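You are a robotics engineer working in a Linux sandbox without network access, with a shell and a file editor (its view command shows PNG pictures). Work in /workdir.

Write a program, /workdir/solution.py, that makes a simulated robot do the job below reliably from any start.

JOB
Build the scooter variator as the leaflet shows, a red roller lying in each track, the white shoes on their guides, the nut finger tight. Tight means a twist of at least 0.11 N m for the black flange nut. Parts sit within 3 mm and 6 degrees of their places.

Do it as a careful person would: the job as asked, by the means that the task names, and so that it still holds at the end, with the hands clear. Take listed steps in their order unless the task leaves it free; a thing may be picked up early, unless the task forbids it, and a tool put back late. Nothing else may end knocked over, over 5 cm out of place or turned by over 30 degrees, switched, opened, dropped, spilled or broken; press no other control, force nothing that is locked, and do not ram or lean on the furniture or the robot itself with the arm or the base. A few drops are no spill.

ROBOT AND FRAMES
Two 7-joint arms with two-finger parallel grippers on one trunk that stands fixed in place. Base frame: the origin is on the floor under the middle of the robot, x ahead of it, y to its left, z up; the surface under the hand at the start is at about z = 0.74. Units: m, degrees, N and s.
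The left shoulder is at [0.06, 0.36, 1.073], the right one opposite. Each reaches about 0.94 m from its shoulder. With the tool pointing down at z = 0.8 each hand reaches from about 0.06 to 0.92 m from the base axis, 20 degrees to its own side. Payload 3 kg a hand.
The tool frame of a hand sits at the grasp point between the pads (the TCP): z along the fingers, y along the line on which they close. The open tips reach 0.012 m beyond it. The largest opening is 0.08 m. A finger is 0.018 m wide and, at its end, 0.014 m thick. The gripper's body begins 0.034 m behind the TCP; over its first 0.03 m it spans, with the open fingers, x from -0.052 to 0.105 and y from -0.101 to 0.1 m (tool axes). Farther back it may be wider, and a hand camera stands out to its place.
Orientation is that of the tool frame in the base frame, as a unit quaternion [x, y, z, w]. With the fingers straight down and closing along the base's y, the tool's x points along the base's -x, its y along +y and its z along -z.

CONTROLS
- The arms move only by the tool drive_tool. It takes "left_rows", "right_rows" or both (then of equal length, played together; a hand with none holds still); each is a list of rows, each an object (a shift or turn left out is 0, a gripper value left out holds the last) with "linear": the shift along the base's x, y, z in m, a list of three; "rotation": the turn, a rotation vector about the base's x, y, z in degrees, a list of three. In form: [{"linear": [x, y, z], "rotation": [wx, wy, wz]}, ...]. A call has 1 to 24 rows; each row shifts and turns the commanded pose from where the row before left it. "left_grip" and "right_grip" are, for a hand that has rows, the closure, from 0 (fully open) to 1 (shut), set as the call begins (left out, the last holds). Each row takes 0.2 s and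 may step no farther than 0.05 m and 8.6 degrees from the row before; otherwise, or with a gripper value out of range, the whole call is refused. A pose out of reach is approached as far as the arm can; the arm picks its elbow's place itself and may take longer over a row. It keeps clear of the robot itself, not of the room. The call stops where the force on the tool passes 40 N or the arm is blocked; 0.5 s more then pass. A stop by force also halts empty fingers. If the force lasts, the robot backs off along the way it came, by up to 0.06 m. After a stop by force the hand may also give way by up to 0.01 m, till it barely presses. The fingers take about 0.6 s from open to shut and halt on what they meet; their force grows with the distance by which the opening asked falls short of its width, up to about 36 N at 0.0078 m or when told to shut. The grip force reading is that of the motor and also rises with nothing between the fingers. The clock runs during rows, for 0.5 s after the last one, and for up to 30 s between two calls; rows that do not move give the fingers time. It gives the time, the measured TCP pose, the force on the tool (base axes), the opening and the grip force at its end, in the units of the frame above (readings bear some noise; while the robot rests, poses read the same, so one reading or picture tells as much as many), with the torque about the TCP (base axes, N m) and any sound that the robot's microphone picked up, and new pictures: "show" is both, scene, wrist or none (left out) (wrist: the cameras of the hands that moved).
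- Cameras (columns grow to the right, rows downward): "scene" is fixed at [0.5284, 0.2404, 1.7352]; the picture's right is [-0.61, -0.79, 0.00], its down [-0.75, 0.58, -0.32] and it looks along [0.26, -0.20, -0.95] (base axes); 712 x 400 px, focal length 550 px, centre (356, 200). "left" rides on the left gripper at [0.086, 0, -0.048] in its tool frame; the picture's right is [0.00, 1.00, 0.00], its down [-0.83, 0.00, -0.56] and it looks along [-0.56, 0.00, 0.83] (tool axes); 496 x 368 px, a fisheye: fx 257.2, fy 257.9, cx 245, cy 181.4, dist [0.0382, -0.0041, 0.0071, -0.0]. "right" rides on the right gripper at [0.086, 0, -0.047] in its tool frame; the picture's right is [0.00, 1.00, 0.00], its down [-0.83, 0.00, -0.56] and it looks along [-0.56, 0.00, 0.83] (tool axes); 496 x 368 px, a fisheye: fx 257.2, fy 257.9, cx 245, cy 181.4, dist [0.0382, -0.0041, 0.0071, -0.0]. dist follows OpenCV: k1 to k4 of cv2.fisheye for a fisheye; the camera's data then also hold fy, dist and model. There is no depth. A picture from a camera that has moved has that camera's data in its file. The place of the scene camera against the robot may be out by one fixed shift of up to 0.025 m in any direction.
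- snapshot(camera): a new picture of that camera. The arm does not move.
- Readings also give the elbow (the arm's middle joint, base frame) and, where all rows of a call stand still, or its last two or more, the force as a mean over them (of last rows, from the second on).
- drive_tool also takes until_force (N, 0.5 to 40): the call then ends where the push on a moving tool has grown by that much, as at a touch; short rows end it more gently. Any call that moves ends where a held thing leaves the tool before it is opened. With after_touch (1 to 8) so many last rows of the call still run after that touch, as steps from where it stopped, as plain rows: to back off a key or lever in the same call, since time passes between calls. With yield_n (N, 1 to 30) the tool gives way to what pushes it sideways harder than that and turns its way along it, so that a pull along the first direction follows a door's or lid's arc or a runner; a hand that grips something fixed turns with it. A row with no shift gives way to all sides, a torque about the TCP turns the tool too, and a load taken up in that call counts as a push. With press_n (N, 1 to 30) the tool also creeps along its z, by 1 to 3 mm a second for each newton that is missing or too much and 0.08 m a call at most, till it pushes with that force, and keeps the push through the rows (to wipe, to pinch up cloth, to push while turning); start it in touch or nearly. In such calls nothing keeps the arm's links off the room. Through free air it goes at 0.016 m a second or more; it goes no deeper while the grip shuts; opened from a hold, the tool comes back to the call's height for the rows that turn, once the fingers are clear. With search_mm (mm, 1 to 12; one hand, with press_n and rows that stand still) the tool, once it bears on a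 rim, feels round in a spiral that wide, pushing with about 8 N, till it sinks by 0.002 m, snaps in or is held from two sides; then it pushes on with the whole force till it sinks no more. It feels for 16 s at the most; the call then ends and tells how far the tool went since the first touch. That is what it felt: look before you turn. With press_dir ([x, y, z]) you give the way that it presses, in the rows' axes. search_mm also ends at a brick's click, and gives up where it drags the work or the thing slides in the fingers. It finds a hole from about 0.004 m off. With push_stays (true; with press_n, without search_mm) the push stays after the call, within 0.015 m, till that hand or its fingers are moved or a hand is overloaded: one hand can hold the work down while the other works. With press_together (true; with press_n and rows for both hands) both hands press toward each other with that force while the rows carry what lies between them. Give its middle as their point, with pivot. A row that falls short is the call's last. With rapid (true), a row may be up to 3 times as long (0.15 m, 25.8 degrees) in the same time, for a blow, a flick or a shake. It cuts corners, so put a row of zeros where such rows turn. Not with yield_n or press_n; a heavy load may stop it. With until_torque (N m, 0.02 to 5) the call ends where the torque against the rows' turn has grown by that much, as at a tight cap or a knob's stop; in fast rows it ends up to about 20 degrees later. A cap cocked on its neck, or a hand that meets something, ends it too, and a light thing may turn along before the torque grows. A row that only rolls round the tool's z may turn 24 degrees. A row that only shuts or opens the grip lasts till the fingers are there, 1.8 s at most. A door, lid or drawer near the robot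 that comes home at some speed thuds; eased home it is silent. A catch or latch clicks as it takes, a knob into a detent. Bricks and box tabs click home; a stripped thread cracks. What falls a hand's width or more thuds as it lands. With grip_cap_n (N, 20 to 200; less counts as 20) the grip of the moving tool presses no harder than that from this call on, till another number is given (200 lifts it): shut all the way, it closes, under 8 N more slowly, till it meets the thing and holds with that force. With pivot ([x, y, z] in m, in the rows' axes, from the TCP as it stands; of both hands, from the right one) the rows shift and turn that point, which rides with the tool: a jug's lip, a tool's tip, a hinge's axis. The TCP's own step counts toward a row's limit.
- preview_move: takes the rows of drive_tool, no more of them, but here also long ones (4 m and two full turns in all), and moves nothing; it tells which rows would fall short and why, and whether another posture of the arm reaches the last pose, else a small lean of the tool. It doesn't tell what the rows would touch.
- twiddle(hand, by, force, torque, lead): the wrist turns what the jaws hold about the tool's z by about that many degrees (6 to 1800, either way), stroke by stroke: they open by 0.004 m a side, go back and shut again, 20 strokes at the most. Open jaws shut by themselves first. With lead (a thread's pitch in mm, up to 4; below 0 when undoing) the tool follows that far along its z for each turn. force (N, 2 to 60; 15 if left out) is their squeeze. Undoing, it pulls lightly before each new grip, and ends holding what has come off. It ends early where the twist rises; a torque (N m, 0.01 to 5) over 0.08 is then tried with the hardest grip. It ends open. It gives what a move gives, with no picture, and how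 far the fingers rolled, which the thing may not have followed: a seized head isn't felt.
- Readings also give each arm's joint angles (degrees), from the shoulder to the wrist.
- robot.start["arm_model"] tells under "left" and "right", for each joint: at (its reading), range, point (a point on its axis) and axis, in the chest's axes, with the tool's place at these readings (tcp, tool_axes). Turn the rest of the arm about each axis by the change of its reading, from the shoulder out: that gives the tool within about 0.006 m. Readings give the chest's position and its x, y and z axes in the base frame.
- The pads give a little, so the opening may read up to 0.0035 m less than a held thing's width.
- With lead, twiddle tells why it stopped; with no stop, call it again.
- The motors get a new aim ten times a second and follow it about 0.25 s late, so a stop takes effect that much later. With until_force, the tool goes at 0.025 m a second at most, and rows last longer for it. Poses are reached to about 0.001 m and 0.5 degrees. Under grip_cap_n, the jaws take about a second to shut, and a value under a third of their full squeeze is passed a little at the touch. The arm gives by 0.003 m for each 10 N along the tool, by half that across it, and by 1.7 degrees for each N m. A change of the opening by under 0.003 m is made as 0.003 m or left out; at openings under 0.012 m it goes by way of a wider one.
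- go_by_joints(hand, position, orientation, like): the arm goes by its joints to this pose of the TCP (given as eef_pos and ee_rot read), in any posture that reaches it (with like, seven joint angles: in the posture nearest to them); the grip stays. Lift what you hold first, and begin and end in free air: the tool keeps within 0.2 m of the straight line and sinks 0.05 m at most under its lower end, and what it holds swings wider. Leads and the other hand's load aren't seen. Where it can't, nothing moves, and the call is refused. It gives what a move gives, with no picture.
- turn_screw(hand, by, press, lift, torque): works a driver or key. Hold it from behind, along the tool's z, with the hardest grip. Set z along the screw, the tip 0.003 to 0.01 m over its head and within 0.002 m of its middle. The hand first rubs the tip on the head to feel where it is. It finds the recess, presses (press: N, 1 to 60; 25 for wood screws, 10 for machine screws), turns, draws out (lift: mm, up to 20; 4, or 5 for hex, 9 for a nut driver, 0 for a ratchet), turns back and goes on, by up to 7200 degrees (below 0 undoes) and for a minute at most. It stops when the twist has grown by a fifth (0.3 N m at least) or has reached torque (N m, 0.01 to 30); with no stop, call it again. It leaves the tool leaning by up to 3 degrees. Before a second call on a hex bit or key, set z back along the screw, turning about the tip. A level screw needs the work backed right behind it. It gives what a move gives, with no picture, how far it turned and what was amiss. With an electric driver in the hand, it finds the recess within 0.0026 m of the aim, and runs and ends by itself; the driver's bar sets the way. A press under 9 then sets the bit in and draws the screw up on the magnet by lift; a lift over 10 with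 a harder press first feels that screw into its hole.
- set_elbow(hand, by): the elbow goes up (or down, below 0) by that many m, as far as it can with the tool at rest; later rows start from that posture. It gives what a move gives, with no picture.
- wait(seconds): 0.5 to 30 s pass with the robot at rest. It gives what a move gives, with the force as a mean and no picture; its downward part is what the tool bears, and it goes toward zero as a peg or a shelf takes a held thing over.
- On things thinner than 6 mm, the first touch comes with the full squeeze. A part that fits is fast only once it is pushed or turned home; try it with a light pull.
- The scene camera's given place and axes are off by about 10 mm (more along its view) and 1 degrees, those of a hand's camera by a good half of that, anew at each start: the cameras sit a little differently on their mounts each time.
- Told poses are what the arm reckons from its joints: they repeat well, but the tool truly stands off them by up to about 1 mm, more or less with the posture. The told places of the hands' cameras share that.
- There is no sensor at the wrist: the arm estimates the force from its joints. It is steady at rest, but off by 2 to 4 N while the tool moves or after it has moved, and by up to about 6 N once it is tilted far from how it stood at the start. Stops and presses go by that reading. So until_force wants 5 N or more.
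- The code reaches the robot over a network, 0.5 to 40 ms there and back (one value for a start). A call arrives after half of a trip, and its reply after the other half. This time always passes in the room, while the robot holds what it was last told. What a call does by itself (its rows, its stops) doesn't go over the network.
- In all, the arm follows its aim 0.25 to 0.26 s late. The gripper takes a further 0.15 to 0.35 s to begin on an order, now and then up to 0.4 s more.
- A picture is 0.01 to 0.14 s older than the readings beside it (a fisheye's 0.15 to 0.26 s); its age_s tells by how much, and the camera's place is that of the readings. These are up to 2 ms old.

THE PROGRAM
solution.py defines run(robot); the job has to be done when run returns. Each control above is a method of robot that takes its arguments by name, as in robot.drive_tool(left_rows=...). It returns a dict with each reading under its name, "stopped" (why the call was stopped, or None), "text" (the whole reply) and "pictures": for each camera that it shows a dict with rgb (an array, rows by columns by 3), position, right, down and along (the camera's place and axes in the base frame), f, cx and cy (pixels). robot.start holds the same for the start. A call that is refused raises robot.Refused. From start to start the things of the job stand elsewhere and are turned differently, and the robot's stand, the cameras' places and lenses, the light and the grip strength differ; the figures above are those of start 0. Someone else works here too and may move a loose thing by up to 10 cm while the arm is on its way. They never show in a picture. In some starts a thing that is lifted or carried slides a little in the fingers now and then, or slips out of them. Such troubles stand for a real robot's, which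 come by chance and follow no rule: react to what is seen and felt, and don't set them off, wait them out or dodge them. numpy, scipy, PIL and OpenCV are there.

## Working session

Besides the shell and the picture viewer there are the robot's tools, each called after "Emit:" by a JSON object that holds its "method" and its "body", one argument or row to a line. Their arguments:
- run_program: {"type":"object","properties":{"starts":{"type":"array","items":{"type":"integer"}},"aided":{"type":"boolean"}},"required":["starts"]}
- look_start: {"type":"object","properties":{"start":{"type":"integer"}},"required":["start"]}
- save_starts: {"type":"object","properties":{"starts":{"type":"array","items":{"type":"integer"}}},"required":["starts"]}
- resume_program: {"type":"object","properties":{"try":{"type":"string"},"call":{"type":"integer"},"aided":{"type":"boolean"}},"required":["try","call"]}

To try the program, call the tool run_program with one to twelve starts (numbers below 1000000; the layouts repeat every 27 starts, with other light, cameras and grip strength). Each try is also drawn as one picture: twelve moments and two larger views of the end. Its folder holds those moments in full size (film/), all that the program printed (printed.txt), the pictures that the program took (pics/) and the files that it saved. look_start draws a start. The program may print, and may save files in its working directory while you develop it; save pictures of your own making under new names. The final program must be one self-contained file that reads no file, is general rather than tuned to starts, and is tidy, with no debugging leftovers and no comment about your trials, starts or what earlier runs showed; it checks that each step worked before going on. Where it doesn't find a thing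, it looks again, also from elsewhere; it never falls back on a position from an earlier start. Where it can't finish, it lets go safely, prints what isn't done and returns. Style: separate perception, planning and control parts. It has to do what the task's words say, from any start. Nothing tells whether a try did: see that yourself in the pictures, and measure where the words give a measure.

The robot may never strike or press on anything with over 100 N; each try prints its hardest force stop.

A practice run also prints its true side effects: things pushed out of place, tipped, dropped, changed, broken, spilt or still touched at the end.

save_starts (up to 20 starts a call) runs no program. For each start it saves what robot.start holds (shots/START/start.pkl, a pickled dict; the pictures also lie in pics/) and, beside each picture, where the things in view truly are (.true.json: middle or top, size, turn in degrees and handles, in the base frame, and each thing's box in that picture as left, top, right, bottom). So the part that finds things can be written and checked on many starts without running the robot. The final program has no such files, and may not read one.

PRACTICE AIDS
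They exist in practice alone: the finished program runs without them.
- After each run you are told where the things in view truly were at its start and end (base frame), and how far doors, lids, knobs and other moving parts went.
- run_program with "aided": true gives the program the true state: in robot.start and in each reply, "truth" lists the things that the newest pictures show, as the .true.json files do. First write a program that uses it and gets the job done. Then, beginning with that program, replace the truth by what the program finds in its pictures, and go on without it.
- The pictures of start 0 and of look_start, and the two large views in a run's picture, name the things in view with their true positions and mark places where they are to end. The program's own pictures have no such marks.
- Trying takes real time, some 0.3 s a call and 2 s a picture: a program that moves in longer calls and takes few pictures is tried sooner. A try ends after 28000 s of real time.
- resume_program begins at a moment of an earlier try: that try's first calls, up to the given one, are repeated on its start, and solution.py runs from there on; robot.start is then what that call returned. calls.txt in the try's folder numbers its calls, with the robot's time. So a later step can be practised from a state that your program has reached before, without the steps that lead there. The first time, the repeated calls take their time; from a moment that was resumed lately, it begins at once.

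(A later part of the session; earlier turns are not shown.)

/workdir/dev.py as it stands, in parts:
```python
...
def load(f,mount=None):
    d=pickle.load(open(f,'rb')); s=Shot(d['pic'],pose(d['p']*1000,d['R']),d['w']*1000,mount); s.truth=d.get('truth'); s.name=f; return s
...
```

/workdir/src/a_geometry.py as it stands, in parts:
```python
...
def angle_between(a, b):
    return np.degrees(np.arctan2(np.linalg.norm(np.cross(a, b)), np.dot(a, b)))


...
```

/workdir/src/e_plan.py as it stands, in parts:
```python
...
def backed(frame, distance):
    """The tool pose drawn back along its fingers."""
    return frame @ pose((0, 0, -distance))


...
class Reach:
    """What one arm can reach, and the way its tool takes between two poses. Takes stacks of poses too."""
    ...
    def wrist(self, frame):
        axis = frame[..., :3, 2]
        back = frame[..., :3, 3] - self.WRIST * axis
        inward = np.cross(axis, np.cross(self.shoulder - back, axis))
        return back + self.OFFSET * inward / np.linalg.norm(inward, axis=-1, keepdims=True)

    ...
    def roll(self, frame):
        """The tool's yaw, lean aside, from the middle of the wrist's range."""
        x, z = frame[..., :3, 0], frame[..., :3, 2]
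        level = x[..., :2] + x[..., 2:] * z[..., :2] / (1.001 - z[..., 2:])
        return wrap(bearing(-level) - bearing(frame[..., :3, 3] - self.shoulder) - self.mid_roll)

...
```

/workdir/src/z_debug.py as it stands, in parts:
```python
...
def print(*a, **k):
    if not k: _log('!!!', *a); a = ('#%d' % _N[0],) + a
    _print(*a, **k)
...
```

```bash
cd /workdir; cat src/d_parts.py
```

```text
# ======================================================================================
# Perception: loose parts
# ======================================================================================

FAIR_MATCH, SURE_MATCH, CLEAR_MATCH, PLAIN_MATCH = 0.42, 0.55, 0.62, 0.72
TINTS = ("none", "hand", "wood", "blue", "gold", "red", "grey")
LEANING = -1


def chroma(image):
    """Logarithms of red and of blue over green, which hardly change with the light."""
    logs = np.log(cv2.GaussianBlur(image, (0, 0), 0.8) + 8)
    return logs[..., [0, 2]] - logs[..., [1]]


def wood_chroma(shots, fixture):
    """The bench's colour as this camera shows it, taken from a ring round the fixture."""
    ring = apply(fixture, [radius * heading(yaw) for radius in (105, 115, 125) for yaw in range(0, 360, 4)])
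    samples = []
    for shot in shots:
        columns, rows = np.rint(shot.pixels(ring[shot.sees(ring)])).astype(int).T
        samples.append(chroma(shot.image)[rows, columns])
    samples = np.vstack(samples)
    return np.median(samples[samples[:, 0] - samples[:, 1] > 0.25], 0)


@functools.lru_cache(maxsize=4)
def tints(shot):
    """Masks of the colour classes in a shot."""
    red, blue = np.moveaxis(chroma(shot.image) - shot.wood, -1, 0)
    return {"red": red > 0.3, "gold": (red < -0.07) & (blue < 0.03),
            "grey": (blue > 0.16) & (red < 0.02) & (red > -0.5) & ~is_blue(shot.image),
            "wood": (np.abs(red + 0.3 * blue) < 0.06) & (np.abs(blue) < 0.15)}


def silhouette(shot, points, grow=0):
    """Mask of the convex outline of these points."""
    mask = np.zeros(shot.rgb.shape[:2], np.uint8)
    hull = cv2.convexHull(np.rint(np.clip(shot.pixels(points), -2000, 2000)).astype(np.int32))
    cv2.fillConvexPoly(mask, hull, 1)
    if grow:
        cv2.polylines(mask, [hull], True, 1, 2 * grow)
    return mask > 0


def solids(bodies):
    """(corner points, colour class) of all that makes up these posed shapes, lowest first."""
    found = [(apply(frame, points), tint) for shape, frame in bodies for points, tint in shape.solids]
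    return sorted(found, key=lambda solid: (solid[1] == "hand", solid[0][:, 2].max()))


@functools.lru_cache(maxsize=4)
def foreseen(shot):
    """For each colour class, the mask of where known things show it."""
    labels = np.zeros(shot.rgb.shape[:2], int)
    for points, tint in solids(shot.blockers):
        if shot.inside(shot.pixels(points), -40).any():
            labels[silhouette(shot, points, 2)] = TINTS.index(tint)
    return {tint: labels == k for k, tint in enumerate(TINTS)}


def changes(shot, before, distance=160):
    """Mask of where a shot differs from an earlier one from about the same place, in more than its shading."""
    new, old = (np.log(cv2.GaussianBlur(picture.image, (0, 0), 0.8) + 15) for picture in (shot, before))
    rays = shot.rays(np.indices(new.shape[1::-1]).T)
    source = before.pixels(apply(shot.camera, distance * rays)).astype(np.float32)
    old = cv2.remap(old, source[..., 0], source[..., 1], cv2.INTER_LINEAR, borderMode=cv2.BORDER_REPLICATE)
    shading = cv2.medianBlur(np.clip(128 + 100 * (new - old).mean(-1), 0, 255).astype(np.uint8), 121)
    new -= (shading[..., None] - 128.0) / 100
    beyond = np.maximum(new - cv2.dilate(old, np.ones((3, 3))), cv2.erode(old, np.ones((3, 3))) - new).max(-1)
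    mask = cv2.morphologyEx((beyond > 0.12).astype(np.uint8), cv2.MORPH_CLOSE, np.ones((5, 5)))
    return cv2.morphologyEx(mask, cv2.MORPH_OPEN, np.ones((4, 4))) > 0


def patches(mask):
    """(middle pixel, mask) of each patch in a mask, largest first."""
    count, labels, stats, centres = cv2.connectedComponentsWithStats(
        cv2.morphologyEx(mask.astype(np.uint8), cv2.MORPH_OPEN, np.ones((2, 2))))
    for label in sorted(range(1, count), key=lambda label: -stats[label, cv2.CC_STAT_AREA]):
        if stats[label, cv2.CC_STAT_AREA] >= 15:
            yield centres[label], labels == label


class Part:
    """A part at rest: its pose, which of its kind's rests that is (or LEANING), and how well it was seen."""

    def __init__(self, kind, frame, rest=0, score=1.0):
        self.kind, self.pose, self.rest, self.score = kind, frame, rest, score

    @property
    def middle(self):
        return apply(self.pose, self.kind.middle)

    @property
    def points(self):
        return apply(self.pose, self.kind.shape.points)

    @property
    def anchor(self):
        """The point at which its colour shows. A standing sleeve mirrors the bench but for its top."""
        return self.middle + (21 * UP if self.kind is SLEEVE and self.rest == 0 else 0)


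def showing(shot, part):
    """(rows, columns) of pixels in which a part would show, and what share of it that is."""
    rows, columns = np.nonzero(silhouette(shot, part.points))
    rows, columns = rows[::1 + len(rows) // 600], columns[::1 + len(rows) // 600]
    toward = (shot.camera[:3, 3] - part.middle) / np.linalg.norm(shot.camera[:3, 3] - part.middle)
    front = part.middle + 0.6 * np.max((part.points - part.middle) @ toward) * toward
    seen = shot.sees(shot.on_plane(np.c_[columns, rows], front, toward), part.kind.shape)
    return (rows[seen], columns[seen]), seen.sum() / max(len(seen), 40)


def colour_fits(shot, part):
    """Whether the picture has the part's colour where it would show."""
    masks, (pixels, share) = tints(shot), showing(shot, part)
    if share < 0.5:
        return False
    around = masks["wood"] & ~silhouette(shot, part.points) & foreseen(shot)["none"]
    close = around & silhouette(shot, part.points, 12)
    if around.any():
        red, _, blue = (shot.image[pixels] / np.median(shot.image[close if close.sum() > 30 else around], 0)).T
        if part.kind is SHOE and np.percentile(blue, 90) < 1.7:
            return False
        if part.kind is NUT and np.any(np.percentile(red, (15, 85)) > (0.6, 1.15)):
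            return False
    if part.kind is PLATE:
        return np.mean(~masks["wood"][pixels]) > 0.6 and np.mean(masks["gold"][pixels]) > 0.2
    return np.mean(masks[part.kind.tint][pixels]) > (0.08 if part.kind is SLEEVE else 0.3)


def stands_free(shot, part):
    """Whether bare wood shows round the part, so that it is no piece of something unknown and larger."""
    ring = silhouette(shot, part.points, 6) & ~silhouette(shot, part.points, 2) & foreseen(shot)["none"]
    return np.sum(tints(shot)["wood"] & ring) >= 0.55 * ring.sum() - 10


def agreement(shots, shape, frame, span=0):
    return np.mean([shot.match(shape, frame, span)[0] or 0.0 for shot in shots])


def settle(shots, part):
    """The part refitted to the shots, as it lies: free to slide and turn on its level, or to lean."""
    shots, shape, frame = [shot.for_kind(part.kind) for shot in shots], part.kind.shape, part.pose
    if part.rest != LEANING:
        freedom = [4, 4, 0.2, FIXED, FIXED, 6 if part.kind.rests[part.rest][1] else FIXED]
    elif len(shots) == 1:
        freedom = [4, 4, 1, 6, 6, 6]
    else:
        freedom, ray = [4, 4, 4, 6, 6, 6], shots[-1].camera[:3, 3] - part.middle
        frame = max((shifted(frame, step * ray / ray[2]) for step in np.arange(-14, 15, 2)),
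                    key=lambda frame: agreement(shots[:1], shape, frame, 1))
    frame = refine(shots, shape, frame, pose(apply(frame, part.kind.middle)), freedom)
    return Part(part.kind, frame, part.rest, agreement(shots, shape, frame))


def attitudes(kind, rest):
    """Poses of a part that lies this way on a level through the origin."""
    if rest == LEANING:
        leans = [pose(rotation=turn(angle * heading(yaw))) for angle in (12, 24, 38) for yaw in range(0, 360, 60)]
        frames = [lean @ frame for k in range(len(kind.rests)) for frame in attitudes(kind, k)[::2] for lean in leans]
        return [shifted(frame, -apply(frame, kind.shape.points)[:, 2].min() * UP) for frame in frames]
    frame, symmetry = kind.rests[rest]
    return [pose(rotation=spin(yaw)) @ frame for yaw in np.arange(0, symmetry or 1, min(12, 200 / kind.radius))]


def readings(shots, pixel, kind, rest, level):
    """The parts of this kind, lying this way on a level, that would explain the last shot round a pixel."""
    shot, guesses = shots[-1], []
    for frame in attitudes(kind, rest):
        anchor = Part(kind, frame, rest).anchor
        guesses.append(shifted(frame, shot.on_plane(pixel, anchor + level * UP) - anchor))
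    span = int(shot.sharpness(guesses[0][:3, 3]) * (20 if kind is PLATE or kind is SLEEVE and rest else 11)) + 2
    for score, frame in scan(shot.for_kind(kind), kind.shape, guesses, span, kind.middle)[:8 if rest == LEANING else 3]:
        part = settle(shots, Part(kind, frame, rest)) if score > 0.25 else None
        if part and part.score > FAIR_MATCH and colour_fits(shot, part):
            part.score -= 0.15 * (kind.tint == "grey" and not stands_free(shot, part))
            yield part


def in_hand(shot, kind, expected, lifted):
    """The pose of a held part in the tool frame, and how well it fits.

    One picture hardly tells depth. Before the part is lifted its height is known, which tells how far
    it sits toward the camera; afterwards, what changes is put down to sliding along the fingers."""
    shots = [shot.for_kind(kind)]
    axes, start = shot.hand @ pose((0, 0, 7)), shot.hand @ expected
    score = functools.partial(agreement, shots, kind.shape)

    def best_of(slides, freedom):
        tried = [axes @ pose((x, 0, z), turn((0, swivel, 0))) @ invert(axes) @ start for x, z, swivel in slides]
        fits = [refine(shots, kind.shape, frame, axes, freedom) for frame in sorted(tried, key=score)[-3:]]
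        return max(fits, key=lambda frame: score(frame) - 0.01 * np.linalg.norm(frame[:3, 3] - start[:3, 3]))

    if not lifted:
        best = best_of(lattice(np.arange(-3, 3.1, 0.5), [0], [0]), [0.8, 0.25, 0.1, 0.3, 0.5, 0.7])
    else:
        best = refine(shots, kind.shape, start, axes, [0.15, 0.25, 0.15, 0.3, 0.3, 0.7])
        if score(best) < PLAIN_MATCH:
            slid = best_of(lattice((-2, 0, 2), np.arange(-4, 10.1, 0.5), range(-24, 25, 4)), [0.3, 0.25, 2, 0.4, 3, 0.7])
            best = slid if score(slid) > score(best) + 0.1 else best
    return invert(shot.hand) @ best, score(best)


def on_shaft(shots, fixture):
    """The nut as far as it has come down the shaft. It takes a slanting shot to tell that."""
    tried = [fixture @ pose((0, 0, z), spin(yaw)) for z in np.arange(67, SHAFT_TOP + 2) for yaw in range(0, 60, 6)]
    frame = max(tried, key=lambda frame: agreement(shots, NUT.shape, frame, 1))
    frame = refine(shots, NUT.shape, frame, frame, [0.2, 0.2, 1.5, FIXED, FIXED, 5])
    return Part(NUT, frame, score=min(agreement([shot], NUT.shape, frame) for shot in shots))


def red_overlap(shot, part):
    """How well the red in a shot fills a roller's outline without spilling over it; None if it is hidden."""
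    pixels, share = showing(shot, part)
    red, outline = tints(shot)["red"], silhouette(shot, part.points, 3)
    spill = red & silhouette(shot, part.points, 9) & ~outline & ~foreseen(shot)["red"]
    return np.mean(red[pixels]) - 4 * spill.sum() / outline.sum() if share > 0.6 else None


def hub_is_filled(shot, sleeve):
    """Whether a shot from above shows the sleeve's bright top, where an empty hub has a dark gap."""
    def brightness(radius, z):
        ring = apply(sleeve.pose, [radius * heading(yaw) + z * UP for yaw in range(0, 360, 5)])
        columns, rows = np.rint(shot.pixels(ring)).astype(int).T
        return np.median(shot.image[rows, columns].mean(-1))

    return brightness(10, 20.6) > 0.7 * brightness(15, 12.1)


def on_seat(shots, kind, frame):
    """The part that should be at this pose, refitted to the shots; the first is the steepest."""
    part = Part(kind, refine([shot.for_kind(kind) for shot in shots], kind.shape, frame, pose(apply(frame, kind.middle)),
                             [0.6, 0.6, 0.6, 0.7, 0.7, 2]))
    scores = [red_overlap(shot, part) if kind is ROLLER else shot.match(kind.shape, part.pose)[0] for shot in shots]
    part.score = np.mean([score for score in scores if score is not None] or [0.0])
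    part.score *= kind is not SLEEVE or hub_is_filled(shots[0], part)
    return part


def rack_under(shot, pixel, level):
    """The pose of the rack on which the roller at this pixel lies, or None."""
    spot = shot.on_plane(pixel, (level + RACK_TOP + 9) * UP) - (RACK_TOP + 9) * UP
    tried = [pose(spot + along * heading(yaw), spin(yaw)) for yaw in range(0, 180, 3) for along in range(-60, 61, 15)]
    fits = [refine([shot], RACK, frame, frame, [3, 3, FIXED, FIXED, FIXED, 2])
            for _, frame in scan(shot, RACK, tried, int(11 * shot.sharpness(spot)), RACK_TOP * UP)[:4]]
    best = max(fits, key=lambda frame: agreement([shot], RACK, frame), default=None)
    return best if fits and agreement([shot], RACK, best) > 0.3 else None


# ======================================================================================
# Perception: the bench
# ======================================================================================


class Bench:
    """What is known of the bench: the fixture, the racks, the bare wood, the loose parts and the filled
    seats. upset holds the kinds of which a part may have fallen or been knocked."""

    STEP, HALF, LEAN = 2.0, 540.0, 1.9

    def __init__(self, fixture, base):
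        self.fixture, self.base, self.level = fixture, base, fixture[2, 3]
        self.shape = fixture_shape(bearing((invert(fixture) @ base)[:3, 0]))
        self.racks, self.parts, self.seated, self.upset = [], [], [], set()
        ticks = np.arange(-self.HALF, self.HALF + self.STEP, self.STEP)
        self.cells = fixture[:3, 3] + np.stack([*np.meshgrid(ticks, ticks, indexing="ij"), np.zeros((len(ticks),) * 2)], -1)
        self.seen, self.wood = np.zeros((2, len(ticks), len(ticks)), bool)

    def cell(self, points):
        index = np.rint((np.asarray(points)[..., :2] - self.cells[0, 0, :2]) / self.STEP).astype(int)
        return tuple(np.moveaxis(np.clip(index, 0, len(self.cells) - 1), -1, 0))

    def distances(self, point):
        return np.hypot(self.cells[:, :1, 0] - point[0], self.cells[:1, :, 1] - point[1])

    def spread(self, values, by):
        """Per cell, the largest of the values within this distance."""
        size = 2 * round(by / self.STEP) + 1
        return cv2.dilate(values, cv2.getStructuringElement(cv2.MORPH_ELLIPSE if by < 16 else cv2.MORPH_RECT, (size, size)))

    def is_on_fixture(self, point, margin=0):
        return np.abs(apply(invert(self.base), point)[:2]).max() < BASE_HALF + margin

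    def of_kind(self, kind):
        return [part for part in self.parts if part.kind is kind]

    def loose_kinds(self, tint):
        """The kinds of this colour of which not all parts are seated."""
        return [kind for kind in KINDS if kind.tint == tint and sum(seat.kind is kind for seat in self.seated) < kind.count]

    def bodies(self):
        """(shape, pose) of all that stays in its place."""
        return ([(self.shape, self.fixture)] + [(RACK, frame) for frame in self.racks]
                + [(seat.kind.shape, self.fixture @ seat.pose) for seat in self.seated])

    def relief(self, bodies):
        """Per cell, the height of these posed shapes over the bench."""
        heights = np.zeros(self.wood.shape, np.float32)
        for points, _ in solids(bodies):
            corners = np.rint(16 * (points[:, 1::-1] - self.cells[0, 0, 1::-1]) / self.STEP).astype(np.int32)
            cv2.fillConvexPoly(heights, cv2.convexHull(corners), points[:, 2].max() - self.level, shift=4)
        return heights

    def top(self):
        """The cells of the bench top: those within the outline of all the wood seen."""
        mask = np.zeros(self.wood.shape, np.uint8)
        if self.wood.any():
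            cv2.fillConvexPoly(mask, cv2.convexHull(cv2.findNonZero(self.wood.astype(np.uint8))), 1)
        return mask > 0

    def inland(self, radius):
        """Per cell, how far it lies within the bare wood; a hole that a part of this radius explains counts as wood."""
        def distance_from(mask):
            return cv2.distanceTransform((~mask).astype(np.uint8), cv2.DIST_L2, 5) * self.STEP

        beyond = distance_from(self.wood | (self.relief(self.bodies()) > 0)) > radius + 16
        beyond[[0, -1]] = beyond[:, [0, -1]] = True
        return np.maximum(distance_from(beyond) - radius - 16, 0)

    def under(self, part):
        """The cells that a part hides, or may hide in a slanting view."""
        return self.top() & (self.distances(part.middle) < part.kind.radius + 20)

    def heights(self, without=None):
        """Per cell, the height over the bench of the known things, and that of the unknown ones.
        Whatever stands behind the bare wood is taken for a leaflet that leans back."""
        known = self.relief(self.bodies() + [(part.kind.shape, part.pose) for part in self.parts if part is not without])
        explained = (self.spread(known, 20) > 0) | (without is not None and self.under(without))
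        foreign = (self.seen & self.top() & ~self.wood & ~explained).astype(np.uint8)
        foreign = cv2.morphologyEx(foreign, cv2.MORPH_OPEN, np.ones((11, 11)))
        back = np.where(self.wood | (known > 0), self.cells[..., 0], -np.inf).max(0)
        back = np.where(back > self.fixture[0, 3] + BASE_HALF, back, np.inf)
        back = sliding_window_view(np.pad(back, 2, "edge"), 5).min(-1)
        behind = self.cells[..., 0] - back
        return known, np.where(behind > 0, 8 + self.LEAN * behind, 35.0 * foreign).astype(np.float32)

    def take(self, part):
        """Notes that a part has been lifted off."""
        self.parts.remove(part)
        self.wood |= self.under(part) & (self.cells[..., 0] < part.middle[0] + part.kind.radius)

    def add(self, part):
        """Notes a part, unless one that was seen better stands in its place."""
        rivals = [other for other in self.parts
                  if gap(other.middle, part.middle) < 0.6 * (other.kind.radius + part.kind.radius)]
        if all(part.score >= other.score for other in rivals):
            self.parts = [other for other in self.parts if other not in rivals] + [part]

    def supports(self, shot, pixel, height):
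        """The levels on which something can lie that shows at this pixel, at a height over its support."""
        relief = self.relief(self.bodies())
        return [self.level + top for top in (0, RACK_TOP, BASE_TOP, WALL_TOP, RIM_TOP, PLATE_TOP) if np.any(
            abs(relief[self.distances(shot.on_plane(pixel, (self.level + top + height) * UP)) < 8] - top) < 0.5)]

    def identify(self, shots, pixel, kinds):
        """The part that best explains the last shot round a pixel, and agrees with the others; or None.
        Unless its kind has been upset, a part counts as tipped over only where that fits far better."""
        found, floor = [(FAIR_MATCH, None)], self.level + self.relief(self.bodies())

        def consider(kind, rest, doubt):
            for level in self.supports(shots[-1], pixel, Part(kind, attitudes(kind, max(rest, 0))[0], rest).anchor[2]):
                found.extend((part.score - doubt + 0.02 * (level > self.level), part)
                             for part in readings(shots, pixel, kind, rest, level)
                             if np.mean(part.points[:, 2] < floor[self.cell(part.points)] - 3) < 0.12)

        def best():
            return max(found, key=lambda item: item[0])

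        for kind in kinds:
            consider(kind, 0, 0)
        for kind in kinds:
            for rest in range(1, len(kind.rests)) if best()[0] < PLAIN_MATCH or kind in self.upset else ():
                consider(kind, rest, 0.02 if kind in self.upset else 0.2)
        for kind in kinds:
            if best()[0] < CLEAR_MATCH and kind in self.upset and shots[-1].sharpness(shots[-1].on_plane(pixel, self.level * UP)) > 1:
                consider(kind, LEANING, 0.12)
        return best()[1]

    def find_racks(self, shot):
        for pixel, _ in patches(tints(shot)["red"]):
            place = shot.on_plane(pixel, (self.level + RACK_TOP + 9) * UP)
            if shot.sharpness(place) > 0.6 and self.inland(20)[self.cell(place)] > 10 and not self.relief(self.bodies())[self.cell(place)]:
                self.racks += [frame for frame in [rack_under(shot, pixel, self.level)] if frame is not None]

    def map_wood(self, shot):
        pixels = shot.pixels(self.cells)
        rays = self.cells - shot.camera[:3, 3]
        fresh = shot.inside(pixels, 3) & (-rays[..., 2] > 0.4 * np.linalg.norm(rays, axis=-1))
        columns, rows = np.rint(pixels[fresh]).astype(int).T
        bare, free = np.zeros_like(fresh), foreseen(shot)["none"] | foreseen(shot)["wood"]
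        bare[fresh] = (tints(shot)["wood"] & free)[rows, columns]
        fresh[fresh] = free[rows, columns]
        count, labels, stats, _ = cv2.connectedComponentsWithStats(
            cv2.morphologyEx(bare.astype(np.uint8), cv2.MORPH_OPEN, np.ones((6, 6))))
        self.wood |= (labels > 0) & (stats[labels, cv2.CC_STAT_AREA] > (90 / self.STEP) ** 2)
        self.seen |= fresh

    def observe(self, shot):
        """Takes in a shot: maps the wood, forgets the parts that are gone and looks for new ones."""
        self.map_wood(shot)
        hidden = foreseen(shot)["hand"].copy()
        for part in sorted(self.parts, key=lambda part: np.linalg.norm(part.middle - shot.camera[:3, 3])):
            outline = silhouette(shot, part.points)
            in_view = showing(shot, part)[1] > 0.9 and (outline & hidden).sum() < 0.1 * outline.sum()
            if in_view and shot.sharpness(part.middle) > 0.6 and not (self.is_on_fixture(part.middle) or colour_fits(shot, part)):
                self.parts.remove(part)
            elif part.score > CLEAR_MATCH:
                hidden |= silhouette(shot, part.points, 3)
        for tint in ("gold", "red", "grey"):
            left = tints(shot)[tint] & ~hidden & (foreseen(shot)["none"] | foreseen(shot)["wood"])
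            hidden |= self._search(shot, left, self.loose_kinds(tint))

    def compare(self, shots, earlier, kind):
        """Notes the parts of this kind that have fallen on the fixture since the earlier shots.
        The first shot is from above."""
        self.parts = [part for part in self.parts if not self.is_on_fixture(part.middle)]
        known = self.parts + [Part(kind, self.fixture @ seat.pose) for seat in self.seated if seat.kind is kind]
        shots, masks = [shot.among(self.bodies()) for shot in shots], []
        for shot, before in zip(shots, earlier):
            explained = [foreseen(shot)["hand"], foreseen(shot)["none"] & tints(shot)["wood"]]
            explained += [silhouette(shot, part.points, 3) for part in known]
            masks.append((tints(shot)["red"] if kind is ROLLER else changes(shot, before)) & ~np.any(explained, 0))
        for pixel, patch in patches(masks[0]):
            place = shots[0].on_plane(pixel, (self.level + 30) * UP)
            if self.is_on_fixture(place, 15) and patch.sum() > 0.5 * (kind.radius * shots[0].sharpness(place)) ** 2:
                part = self.identify([shot.within(mask) for shot, mask in zip(shots, masks)][::-1], pixel, [kind])
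                if part is not None:
                    self.add(part)

    def _search(self, shot, left, kinds):
        """Notes the parts that the patches of a mask belong to; returns the mask of these parts."""
        taken, inland = np.zeros_like(left), self.inland(max([kind.radius for kind in kinds] + [0]))
        for pixel, patch in patches(left):
            place = shot.on_plane(pixel, (self.level + 10) * UP)
            area = np.sum(patch & ~taken) / shot.sharpness(place) ** 2
            likely = [kind for kind in kinds if 0.3 < area / kind.radius ** 2 < 10]
            if not likely or shot.sharpness(place) < 0.6 or inland[self.cell(place)] == 0:
                continue
            part = self.identify([shot], pixel, likely)
            if part and inland[self.cell(part.middle)] > 5 and not self.is_on_fixture(part.middle):
                self.add(part)
                taken |= silhouette(shot, part.points, 3)
                if np.sum(patch & taken) >= 15:
                    taken |= self._search(shot, patch & ~taken, kinds)
        return taken
```

```bash
cd /workdir; cat src/z_debug.py build.py hook6.py ed.py lg.py sh2.py
```

```text
# ---------------- practice wrapper (not part of the final program) ----------------
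import pickle as _pk, os as _os, time as _time, traceback as _tb, sys as _sys
np.set_printoptions(precision=2, suppress=True, linewidth=200)
_DROP = []; _RNG = []; _CFG = {}
_LOG = open('log.txt', 'w'); _N = [0, 0]
def _log(*a): print(*a, file=_LOG, flush=True)
def _f(v): return ' '.join('%.1f' % a for a in np.ravel(v))
def _rel(a, b):
    return _f(a[:3, 3] - b[:3, 3]) + ' / ' + _f(turn_vector(a[:3, :3] @ b[:3, :3].T))
class _Robot:
    def __init__(s, robot): s._r = robot; s.start = robot.start; s.Refused = robot.Refused
    def __getattr__(s, name):
        def call(**k):
            if name == 'drive_tool' and _DROP and _DROP[0]:
                _DROP.clear(); key = [a for a in k if a.endswith('rows')][0]; side = key[:-5]; rows = k[key]
                n = int(_RNG[0].integers(int(_CFG.get('late', 0) * (len(rows) - 3)), max(1, len(rows) - 2))); _log('*** DROP at row', n, 'of', len(rows))
                if n: call(**{key: rows[:n]})
                call(**{key: rows[n:n + 3], side + '_grip': 0.4})
                r = dict(call(**{key: [Hand.STILL] * 2, side + '_grip': 0.55})); r['stopped'] = 'left the tool'; return r
            r = getattr(s._r, name)(**k); _N[0] += 1
            side = k.get('hand') or ('left' if 'left_rows' in k else 'right')
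            opts = {a: b for a, b in k.items() if not a.endswith('rows') and a not in ('hand', 'press_dir')}
            if side + '_eef_pos' in r:
                _log('  #%d' % _N[0], side[0], name if name != 'drive_tool' else len(k[side + '_rows']), *['%s=%s' % (a[-9:], round(b, 2) if isinstance(b, float) else b) for a, b in opts.items()],
                     '|', _f(np.array(r[side + '_eef_pos']) * 1e3), 'F', _f(r[side + '_force']), 'w%.1f' % (r[side + '_gripper_width'] * 1e3), (r['stopped'] or '')[:90],
                     *[l for l in r['text'].split('\n') if l.split(':')[0] not in r and 'joints allow' not in l and l[:90] != (r['stopped'] or '')[:90] and not l.startswith('picture')][:3])
            s.last = r
            return r
        return call
def _wrap(owner, name, before=None, after=None):
    old = getattr(owner, name) if not isinstance(owner, dict) else owner[name]
    def new(*a, **k):
        if before: before(*a, **k)
        r = old(*a, **k)
        if after: after(r, *a, **k)
        return r
    if isinstance(owner, dict): owner[name] = new
    else: setattr(owner, name, new)
_KN = {k.name: k for k in KINDS}
def _parts(job): return [(p.kind.name, p.pose, p.rest, p.score) for p in job.bench.parts]
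_TN = {'pulley sleeve': SLEEVE, 'ramp plate': PLATE, 'red roller weight': ROLLER, 'white guide shoe': SHOE, 'black flange nut': NUT}
def _truth(hand, kind, near):
    ts = [t for t in (hand.reply.get('truth') or []) if _TN.get(t['name']) is kind]
    if not ts: return ''
    t = min(ts, key=lambda t: np.linalg.norm(np.array(t['centre']) * 1e3 - near))
    return 'true ' + _f(np.array(t['centre']) * 1e3 - near) + ' yaw %d' % t['yaw']
def _seats(job): return [(s.kind.name, s.yaw) for s in job.bench.seated] if job.bench else []
def _save_shot(shot, hand):
    _N[1] = shot.n = _N[0]; job = _JOB[0]
    _pk.dump(dict(pic=hand.reply['pictures'][hand.side], hand=shot.hand, opening=shot.opening, mount=hand.mount, wood=hand.wood, truth=hand.reply.get('truth'),
                  kind=hand.grasp and hand.grasp.kind.name, held=hand.held, fixture=job.bench and job.bench.fixture, base=job.bench and job.bench.base, parts=job.bench and _parts(job),
                  seated=_seats(job), racks=job.bench and job.bench.racks, upset=job.bench and [k.name for k in job.bench.upset]), open('s%03d.pkl' % _N[0], 'wb'))
def _checkpoint(job, seat, tag='fit'):
    _log('===', tag, seat.kind.name, seat.yaw, 'call', _N[0], 'clock', job.robot.__dict__.get('last', {}).get('clock'))
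    _pk.dump(dict(hands=[(h.told_mount, h.mount, h.wood) for h in (job.fitter, job.helper)], fixture=job.bench.fixture, base=job.bench.base, seen=job.bench.seen, wood=job.bench.wood,
                  racks=job.bench.racks, upset=[k.name for k in job.bench.upset], parts=_parts(job), seated=_seats(job), n=_N[0], busy=job.busy.side, tag=tag, steps=len(STEPS) - STEPS.index(job.steps[0]), letdowns=job.planner.letdowns, posts=job.posts, reference=[s.n for s in job.reference], refs=[s.__dict__ | {'blockers': None, '_red': None, '_field': None} for s in job.reference] if tag == 'recover' or seat in [s[0] for s in STEPS] else None), open('cp%03d.pkl' % _N[0], 'wb'))
def _known(job): _log('known:', *['%s%s(%s)%.2f' % (p.kind.name[:3], p.rest or '', ','.join('%.0f' % v for v in p.middle), p.score) for p in job.bench.parts if len(job.bench.upset) == 0 or p.kind.tint in [k.tint for k in job.steps[0][0:1] for k in [k.kind]]])
_wrap(Hand, 'look', after=_save_shot)
_wrap(Job, 'fetch', before=_checkpoint)
_wrap(Job, 'recover', before=lambda job, seats: _checkpoint(job, seats[0], 'recover'))
_wrap(Job, 'survey', after=lambda r, job: _known(job))
_wrap(Job, 'pick', before=lambda job, hand, part, g, slack: _log('pick', hand.side, part.kind.name, part.rest, _f(part.middle), 'w%d yaw %.0f tilt %d cant %d skew %d off %d stretch %.0f' % (g.width, hand.reach.yaw(g.pose), g.tilt, g.cant, g.skew, g.offset, hand.reach.stretch(g.pose))))
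_wrap(Job, 'put_down', before=lambda job, hand, f, p: _log('put', hand.side, p.kind.name, p.rest, _f(p.middle)))
_wrap(Job, 'fixture_in', after=lambda r, job, shot: _log(' fixture', _rel(r @ pose((0, 0, 50)), job.bench.fixture @ pose((0, 0, 50))), '%.2f' % (shot.match(job.bench.shape, r)[0] or 0)))
_wrap(Job, 'evidence', after=lambda r, job, seat, shots: _log(' evidence', seat.kind.name, seat.yaw, len(shots), '%.2f' % r))
def _maybe_drop(job, hand, goal, opening=None):
    left = _CFG.get('drops', {})
    if hand.grasp and left.get(hand.grasp.kind.name[:3], 0) > 0 and _RNG[0].random() < _CFG.get('p', 0.6):
        left[hand.grasp.kind.name[:3]] -= 1; job.make_way_for(hand); _DROP.append(True)
_wrap(Job, 'travel', before=_maybe_drop)
_wrap(globals(), 'in_hand', after=lambda r, shot, kind, e, lifted: _log(' in hand' if lifted else ' gripped', _rel(r[0] @ pose(kind.middle), e @ pose(kind.middle)), '%.2f' % r[1], _truth(_JOB[0].busy, kind, apply(shot.hand @ r[0], kind.middle))))
_wrap(Bench, 'identify', after=lambda p, bench, shots, *a: len(shots) > 1 and _log(' seen', *((p.kind.name, p.rest, _f(p.middle), '%.2f' % p.score, _truth(_JOB[0].busy, p.kind, p.middle)) if p else ('nothing',))))
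_wrap(Job, 'inspect', after=lambda r, job, place, d: (_log('inspect', _f(place), d), _known(job)))
_wrap(Bench, 'compare', after=lambda r, bench, *a: (_log('compared'), _known(_JOB[0])))
_print = print
def print(*a, **k):
    if not k: _log('!!!', *a); a = ('#%d' % _N[0],) + a
    _print(*a, **k)
_JOB = [None]
def run(robot):
    robot = _Robot(robot); cfg = _CFG; cfg.update(eval(open('/workdir/cfg.txt').read()))
    _RNG.append(np.random.default_rng(cfg.get('seed', 0) + int(abs(robot.start['left_eef_pos'][0]) * 1e5)))
    cp = None
    if robot.start.get('clock', 0) > 0.5:
        cp = _pk.load(open('/workdir/' + cfg['cp'], 'rb')); _N[0] = cp['n']
        robot.start = dict(robot.start); robot.start['pictures'] = {s: robot._r.snapshot(camera=s)['pictures'][s] for s in ('left', 'right')}; _N[0] += 2
    job = _JOB[0] = Job(robot)
    if cp:
        for h, v in zip((job.fitter, job.helper), cp['hands']): h.told_mount, h.mount, h.wood = v
        job.bench = Bench(cp['fixture'], cp['base']); job.bench.seen, job.bench.wood = cp['seen'], cp['wood']
        job.bench.racks = cp['racks']; job.bench.upset = {_KN[k] for k in cp.get('upset', [])}
        job.bench.parts = [Part(_KN[n], *r) for n, *r in cp['parts']]
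        job.planner = Planner(job.bench, job.fitter.reach, job.helper.reach); job.planner.letdowns = cp['letdowns']
        job.bench.seated = [s for seats in STEPS for s in seats if (s.kind.name, s.yaw) in cp['seated']]
        job.busy = job.fitter if cp['busy'] == 'left' else job.helper
        job.steps = job.steps[-cp['steps']:]; job.posts = cp['posts']; job.reference = [Shot.__new__(Shot) for _ in cp['refs']]
        for s, d in zip(job.reference, cp['refs']): s.__dict__.update(d)
        job.prepare = (lambda: job.recover(job.steps[0])) if cp['tag'] == 'recover' else (lambda: None)
    if 'upto' in cfg: job.steps = [s for s in job.steps if STEPS.index(s) < cfg['upto']]
    if 'attempts' in cfg: Job.ATTEMPTS = cfg['attempts']
    if 'hook' in cfg:
        exec(open('/workdir/' + cfg['hook']).read(), globals())
        try: hook(job)
        except SystemExit: return
    t0 = _time.time()
    try: job.run()
    except Exception: _log(_tb.format_exc()); _print(_tb.format_exc()[-200:])
    _log('end; real time %.0f' % (_time.time() - t0), 'clock', robot.last.get('clock'))
import glob,sys
s=''.join(open(f).read() for f in sorted(glob.glob('/workdir/src/[a-g]_*.py')))
if len(sys.argv)>1:
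    open('/workdir/cfg.txt','w').write(sys.argv[1]); s+=open('/workdir/src/z_debug.py').read()
compile(s,'solution.py','exec'); open('/workdir/solution.py','w').write(s); print(len(s.splitlines()),'lines')
def hook(job):
    rng = np.random.default_rng(1); out = []
    for hand in (job.fitter, job.helper): job.park(hand)
    for hand in (job.helper, job.fitter):
        n = 0
        while n < 170:
            p = np.array([rng.uniform(600, 900), rng.uniform(-330, 130) if hand is job.helper else rng.uniform(-150, 420), 758])
            tilt = rng.choice([52, 52, 44, 36, -34, -34]); f = pose(p, spin(rng.uniform(0, 360)) @ DOWN @ turn((0, tilt, 0)))
            if hand is job.helper and n == 0: tilt = 52; f = pose((693, -68, 756), spin(188) @ DOWN @ turn((0, 52, 0)))
            if hand.reach.cost(f) == NEVER or hand.reach.cost(backed(f, 105)) == NEVER: continue
            n += 1; here = hand.pose; rows = []
            for there in hand.reach.way(here, backed(f, 105), 60, 14)[:21] + [backed(f, 105), backed(f, 50), f]:
                rows.append({"linear": ((there[:3, 3] - here[:3, 3]) / 1000).tolist(), "rotation": turn_vector(there[:3, :3] @ here[:3, :3].T).tolist()}); here = there
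            try: t = job.robot._r.preview_move(**{hand.side + '_rows': rows})['text']
            except Exception as e: t = 'EXC ' + str(e)
            out.append((hand.side, f, tilt, len(rows), t))
    _pk.dump(out, open('previews.pkl', 'wb')); raise SystemExit
def sub(f,a,b):
    f='/workdir/src/'+[n for n in __import__('os').listdir('/workdir/src') if n.startswith(f)][0]
    s=open(f).read(); assert s.count(a)==1,(f,a,s.count(a)); open(f,'w').write(s.replace(a,b))
import sys,glob,re
f=glob.glob(f'/workdir/runs/{sys.argv[1]}*/log.txt')[0] if '_' not in sys.argv[1] else f'/workdir/runs/{sys.argv[1]}/log.txt'
a,b=(int(sys.argv[2]),int(sys.argv[3])) if len(sys.argv)>3 else (None,None)
n=0
for l in open(f):
    m=re.match(r'  #(\d+)',l)
    if m: n=int(m.group(1))
    if a is None:
        if not m or 'stopped' in l or 'twiddle' in l: print((l.rstrip() if m else '%d '%n+l.rstrip())[:200])
    elif a<=n<=b: print(l.rstrip()[:900])
import sys
from dev import *
# sh2.py scale cols run:n ...
scale=float(sys.argv[1]); cols=int(sys.argv[2]); ims=[]
for a in sys.argv[3:]:
    run,n=a.split(':'); im=shot(run,int(n)).rgb[::-1,::-1,::-1]
    im=cv2.resize(np.ascontiguousarray(im),None,fx=scale,fy=scale,interpolation=cv2.INTER_CUBIC if scale>1 else cv2.INTER_AREA)
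    cv2.putText(im,a[4:],(5,im.shape[0]-8),0,0.5,(0,255,255),1); ims.append(im)
sheet(ims,cols)
```

```bash
cd /workdir; cat > t28.py <<'EOF'
import pickle, numpy as np, collections
from dev import *
out=pickle.load(open('runs/029_start2/previews.pkl','rb'))
print(len(out)); print(out[0][4][:900])
c=collections.Counter(o[4][:50] for o in out)
for k,v in c.most_common(8): print(v,k)
EOF
python t28.py; cat dev.py; python - <<'EOF'
import pickle,glob
s=pickle.load(open(sorted(glob.glob('/workdir/shots/*/start.pkl'))[0],'rb'))
print(s['arm_model']['right'])
EOF
```

```text
340
every row is in reach
338 every row is in reach
1 right hand would fall short: row 16, 17, 18, 19, 2
1 right hand would fall short: row 17, 18, 19, 20, 2
import glob,pickle,json,time
exec(''.join(open(f).read() for f in sorted(glob.glob('/workdir/src/[a-g]_*.py'))))
np.set_printoptions(precision=2,suppress=True,linewidth=170)
def load(f,mount=None):
    d=pickle.load(open(f,'rb')); s=Shot(d['pic'],pose(d['p']*1000,d['R']),d['w']*1000,mount); s.truth=d.get('truth'); s.name=f; return s
def overlay(shot,items,size=400,pad=10,g=0.7):
    tr=[shot.trace(sh,invert(shot.camera)@fr)[1] for sh,fr in items]; uv=np.vstack(tr)
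    if not len(uv): return np.zeros((size,size,3),np.uint8)
    c=(uv.min(0)+uv.max(0))/2; half=(uv.max(0)-uv.min(0)).max()/2+pad; k=size/2/half
    M=np.array([[-k,0,size/2+k*c[0]],[0,-k,size/2+k*c[1]]])
    im=cv2.warpAffine(np.ascontiguousarray(shot.rgb[:,:,::-1]),M,(size,size),flags=cv2.INTER_CUBIC); im=(255*(im/255.)**g).astype(np.uint8)
    for t,col in zip(tr,itertools.cycle([(0,255,0),(255,0,255),(0,255,255),(255,255,0)])):
        for p in t: cv2.circle(im,tuple(int(round(a)) for a in M@[*p,1]),1,col,-1)
    return im
def sheet(ims,cols,f='/workdir/tmp/a.png'):
    ims=list(ims)
    while len(ims)%cols: ims.append(ims[0]*0)
    cv2.imwrite(f,np.vstack([np.hstack(ims[i:i+cols]) for i in range(0,len(ims),cols)]))
KN={k.name:k for k in KINDS}; FIX=fixture_shape(0)
def shot(run,n):
    f=glob.glob(f'/workdir/runs/{run:03d}_*/s{n:03d}.pkl')[0] if isinstance(run,int) else f'/workdir/runs/{run}/s{n:03d}.pkl'
    d=pickle.load(open(f,'rb')); s=Shot(d['pic'],d['hand'],d['opening'],d['mount'],d['wood']); s.d=d; s.fixture=d['fixture']; s.kind=KN.get(d['kind']); s.held=d['held']
    s.seated=[Seat(KN[a],y) for a,y in d['seated']]
    if s.fixture is not None: s.blockers+=[(FIX,s.fixture)]+[(t.kind.shape,s.fixture@t.pose) for t in s.seated]
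    s.blockers+=[(RACK,f) for f in d.get('racks') or []]
    if s.kind: s.blockers.append((s.kind.shape,s.hand@s.held))
    return s
def rel(a,b): return ' '.join('%.2f'%v for v in a[:3,3]-b[:3,3])+' / '+' '.join('%.2f'%v for v in turn_vector(a[:3,:3]@b[:3,:3].T))
def bench_of(f):
    cp=pickle.load(open('/workdir/runs/'+f,'rb')); b=Bench(cp['fixture'],cp.get('base',cp['fixture'])); b.seen,b.wood=cp['seen'],cp['wood']; b.racks=cp['racks']; b.upset={KN[k] for k in cp['upset']}; b.seated=[Seat(KN[a],y) for a,y in cp['seated']]
    b.parts=[Part(KN[n],*r) for n,*r in cp['parts']]
    ch=np.array([0,0,1073.]); return b,Planner(b,Reach('left',ch),Reach('right',ch))
def hmap(b,without=None,f='/workdir/tmp/a.png'):
    h=np.maximum(*b.heights(without)); im=np.zeros(h.shape+(3,),np.uint8); im[b.seen]=(60,60,60); im[b.wood]=(60,110,150)
    im[h>0]=np.c_[np.clip(100+2*h[h>0],0,255),np.clip(h[h>0],0,255),0*h[h>0]]
    cv2.imwrite(f,cv2.resize(im[::-1,::-1],None,fx=1.5,fy=1.5,interpolation=cv2.INTER_NEAREST))
{'at': [19.04, 0.03, 7.91, 117.72, -0.23, 62.09, 26.94], 'range': [[-164.0, 164.0], [-99.0, 99.0], [-164.0, 164.0], [6.0, 174.0], [-164.0, 164.0], [-33.0, 179.0], [-209.0, 119.0]], 'point': [[0.06, -0.36, 0.0], [0.06, -0.36, 0.0], [0.0601, -0.36, 0.316], [0.1337, -0.3226, 0.316], [0.4709, -0.1512, 0.2102], [0.4709, -0.1512, 0.2102], [0.5497, -0.1114, 0.1034]], 'axis': [[0.0, 0.0, 1.0], [-0.3262, 0.9453, 0.0], [0.0005, 0.0002, 1.0], [-0.4531, 0.8915, 0.0001], [0.7889, 0.401, -0.4656], [-0.4547, 0.8906, -0.0034], [0.004, -0.0018, -1.0]], 'slides': [False, False, False, False, False, False, False], 'tcp': [0.5501, -0.1115, 0.0034], 'tool_axes': [[-1.0, -0.0019, -0.004], [-0.0019, 1.0, -0.0018], [0.004, -0.0018, -1.0]]}
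```

```bash
cd /workdir; cat > t28.py <<'EOF'
import pickle, numpy as np, collections
from dev import *
out=pickle.load(open('runs/029_start2/previews.pkl','rb'))
ch=np.array([0,0,1073.]); R={s:Reach(s,ch) for s in ('left','right')}
def flex(r,f):
    w=r.wrist(f)-r.shoulder; s=np.linalg.norm(w)
    g=np.degrees(np.arccos(np.clip((s*s+392.8**2-326.6**2)/(2*s*392.8),-1,1)))
    el=np.degrees(np.arcsin(w[2]/s))-g-12.1
    fa=np.r_[np.cos(np.radians(el))*w[:2]/np.linalg.norm(w[:2]),np.sin(np.radians(el))]
    return angle_between(fa,f[:3,2]), s
rows=[]
for side,f,tilt,n,t in out:
    a,s=flex(R[side],f); b,_=flex(R[side],backed(f,105))
    rows.append((a,b,s,side,tilt,R[side].roll(f),t[:200],n,f[:3,3]))
for r in rows:
    if 'every' not in r[6]: print(r)
print()
for r in sorted(rows,key=lambda r:r[0])[:22]: print('%.0f %.0f %.0f'%r[:3],r[3],r[4],'%.0f'%r[5],r[6][:20])
print(rows[0],rows[170])
EOF
python t28.py; python lg.py 028_start2 | tail -30
```

```text
(np.float64(37.19761561565112), np.float64(39.37289876557791), np.float64(473.9644350355522), 'right', np.int64(44), np.float64(126.39992146588418), 'right hand would fall short: row 16, 17, 18, 19, 20 (row 16: joint 6 at its end (1 is at the shoulder); short by 0.006 m and 3.0 degrees; another posture of the arm reaches the last pose)', 20, array([ 641.41, -134.85,  758.  ]))
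(np.float64(37.907443155334256), np.float64(40.14656554556713), np.float64(470.54884447941305), 'right', np.int64(44), np.float64(128.3396261229026), 'right hand would fall short: row 17, 18, 19, 20, 21 (row 17: joint 6 at its end (1 is at the shoulder); short by 0.009 m and 6.0 degrees; another posture of the arm reaches the last pose)', 21, array([ 633.17, -125.08,  758.  ]))

4 4 636 left -34 39 every row is in reac
5 2 657 left -34 47 every row is in reac
6 2 669 right 36 132 every row is in reac
6 7 608 right -34 -53 every row is in reac
6 15 667 left 44 -132 every row is in reac
7 8 589 left -34 49 every row is in reac
8 9 582 right -34 -44 every row is in reac
8 10 623 right 36 123 every row is in reac
8 9 629 left -34 32 every row is in reac
8 9 626 left -34 31 every row is in reac
8 9 634 left -34 31 every row is in reac
9 11 595 left 36 -139 every row is in reac
9 9 663 right 36 148 every row is in reac
10 15 678 left 44 -148 every row is in reac
10 17 652 right 44 142 every row is in reac
10 11 579 left -34 34 every row is in reac
10 11 573 left -34 35 every row is in reac
11 11 645 left -34 29 every row is in reac
11 13 582 left -34 29 every row is in reac
12 11 661 right -34 -30 every row is in reac
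12 25 686 right 52 135 every row is in reac
12 13 624 right -34 -25 every row is in reac
(np.float64(37.10365997457523), np.float64(42.57661588066317), np.float64(541.4163739540243), 'right', 52, np.float64(118.23634040075956), 'every row is in reach', 21, array([693., -68., 756.])) (np.float64(12.128690010764588), np.float64(11.104246577617687), np.float64(670.2636445549273), 'left', np.int64(36), np.float64(-119.10326113461917), 'every row is in reach', 20, array([797.3 , -22.35, 758.  ]))
205 pick left sleeve 1 692.8 -65.0 752.1 w24 yaw -150 tilt 52 cant 0 skew 0 off 0 stretch 647
209  seen nothing
209 pick right sleeve 1 693.0 -68.4 752.1 w24 yaw 188 tilt 52 cant 0 skew 0 off 8 stretch 534
215 !!! Setback: the right hand fell short of its aim.
215 === recover sleeve 0 call 215 clock 736.6
219 inspect 597.2 -124.8 828.1 230
219 known: sle1(1011,256,752)0.42 sle1(1014,12,752)0.42 sle-1(952,40,753)0.42 sle-1(925,105,762)0.42 sle-1(968,132,756)0.42 nut(711,-264,746)0.75 sho(767,-293,750)0.68 sho(709,-202,750)0.62 sho(746,-1
224  fixture 0.7 0.1 0.9 / 0.0 0.0 0.1 0.81
226  fixture 0.5 -0.3 0.6 / 0.0 0.1 -0.0 0.76
226  evidence sleeve 0 2 0.00
226  seen nothing
226 compared
226 known: sle1(1011,256,752)0.42 sle1(1014,12,752)0.42 sle-1(952,40,753)0.42 sle-1(925,105,762)0.42 sle-1(968,132,756)0.42 nut(711,-264,746)0.75 sho(767,-293,750)0.68 sho(709,-202,750)0.62 sho(746,-1
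226 === fit sleeve 0 call 226 clock 759.1
226 pick right sleeve 1 691.9 -67.8 752.0 w24 yaw 198 tilt 52 cant 0 skew 0 off 8 stretch 529
231 !!! Setback: the right hand fell short of its aim.
231 === recover sleeve 0 call 231 clock 781.2
235 inspect 589.9 -101.0 828.7 230
235 known: sle1(1011,256,752)0.42 sle1(1014,12,752)0.42 sle-1(952,40,753)0.42 sle-1(925,105,762)0.42 sle-1(968,132,756)0.42 nut(711,-264,746)0.75 sho(767,-293,750)0.68 sho(709,-202,750)0.62 sho(746,-1
240  fixture 0.8 0.3 0.8 / -0.0 0.1 0.1 0.78
242  fixture 0.8 -0.6 0.7 / 0.0 0.1 -0.1 0.76
242  evidence sleeve 0 2 0.00
242  seen nothing
242 compared
242 known: sle1(1011,256,752)0.42 sle1(1014,12,752)0.42 sle-1(952,40,753)0.42 sle-1(925,105,762)0.42 sle-1(968,132,756)0.42 nut(711,-264,746)0.75 sho(767,-293,750)0.68 sho(709,-202,750)0.62 sho(746,-1
242 === fit sleeve 0 call 242 clock 802.9
242 pick right sleeve 1 691.9 -67.8 752.0 w24 yaw 198 tilt 52 cant 0 skew 0 off 8 stretch 529
247 !!! Setback: the right hand fell short of its aim.
247 !!! Giving up, as the sleeve step keeps going wrong. Not done: sleeve (1 of 1 not in place), tightening the nut.
251 end; real time 526 clock 834.7
```

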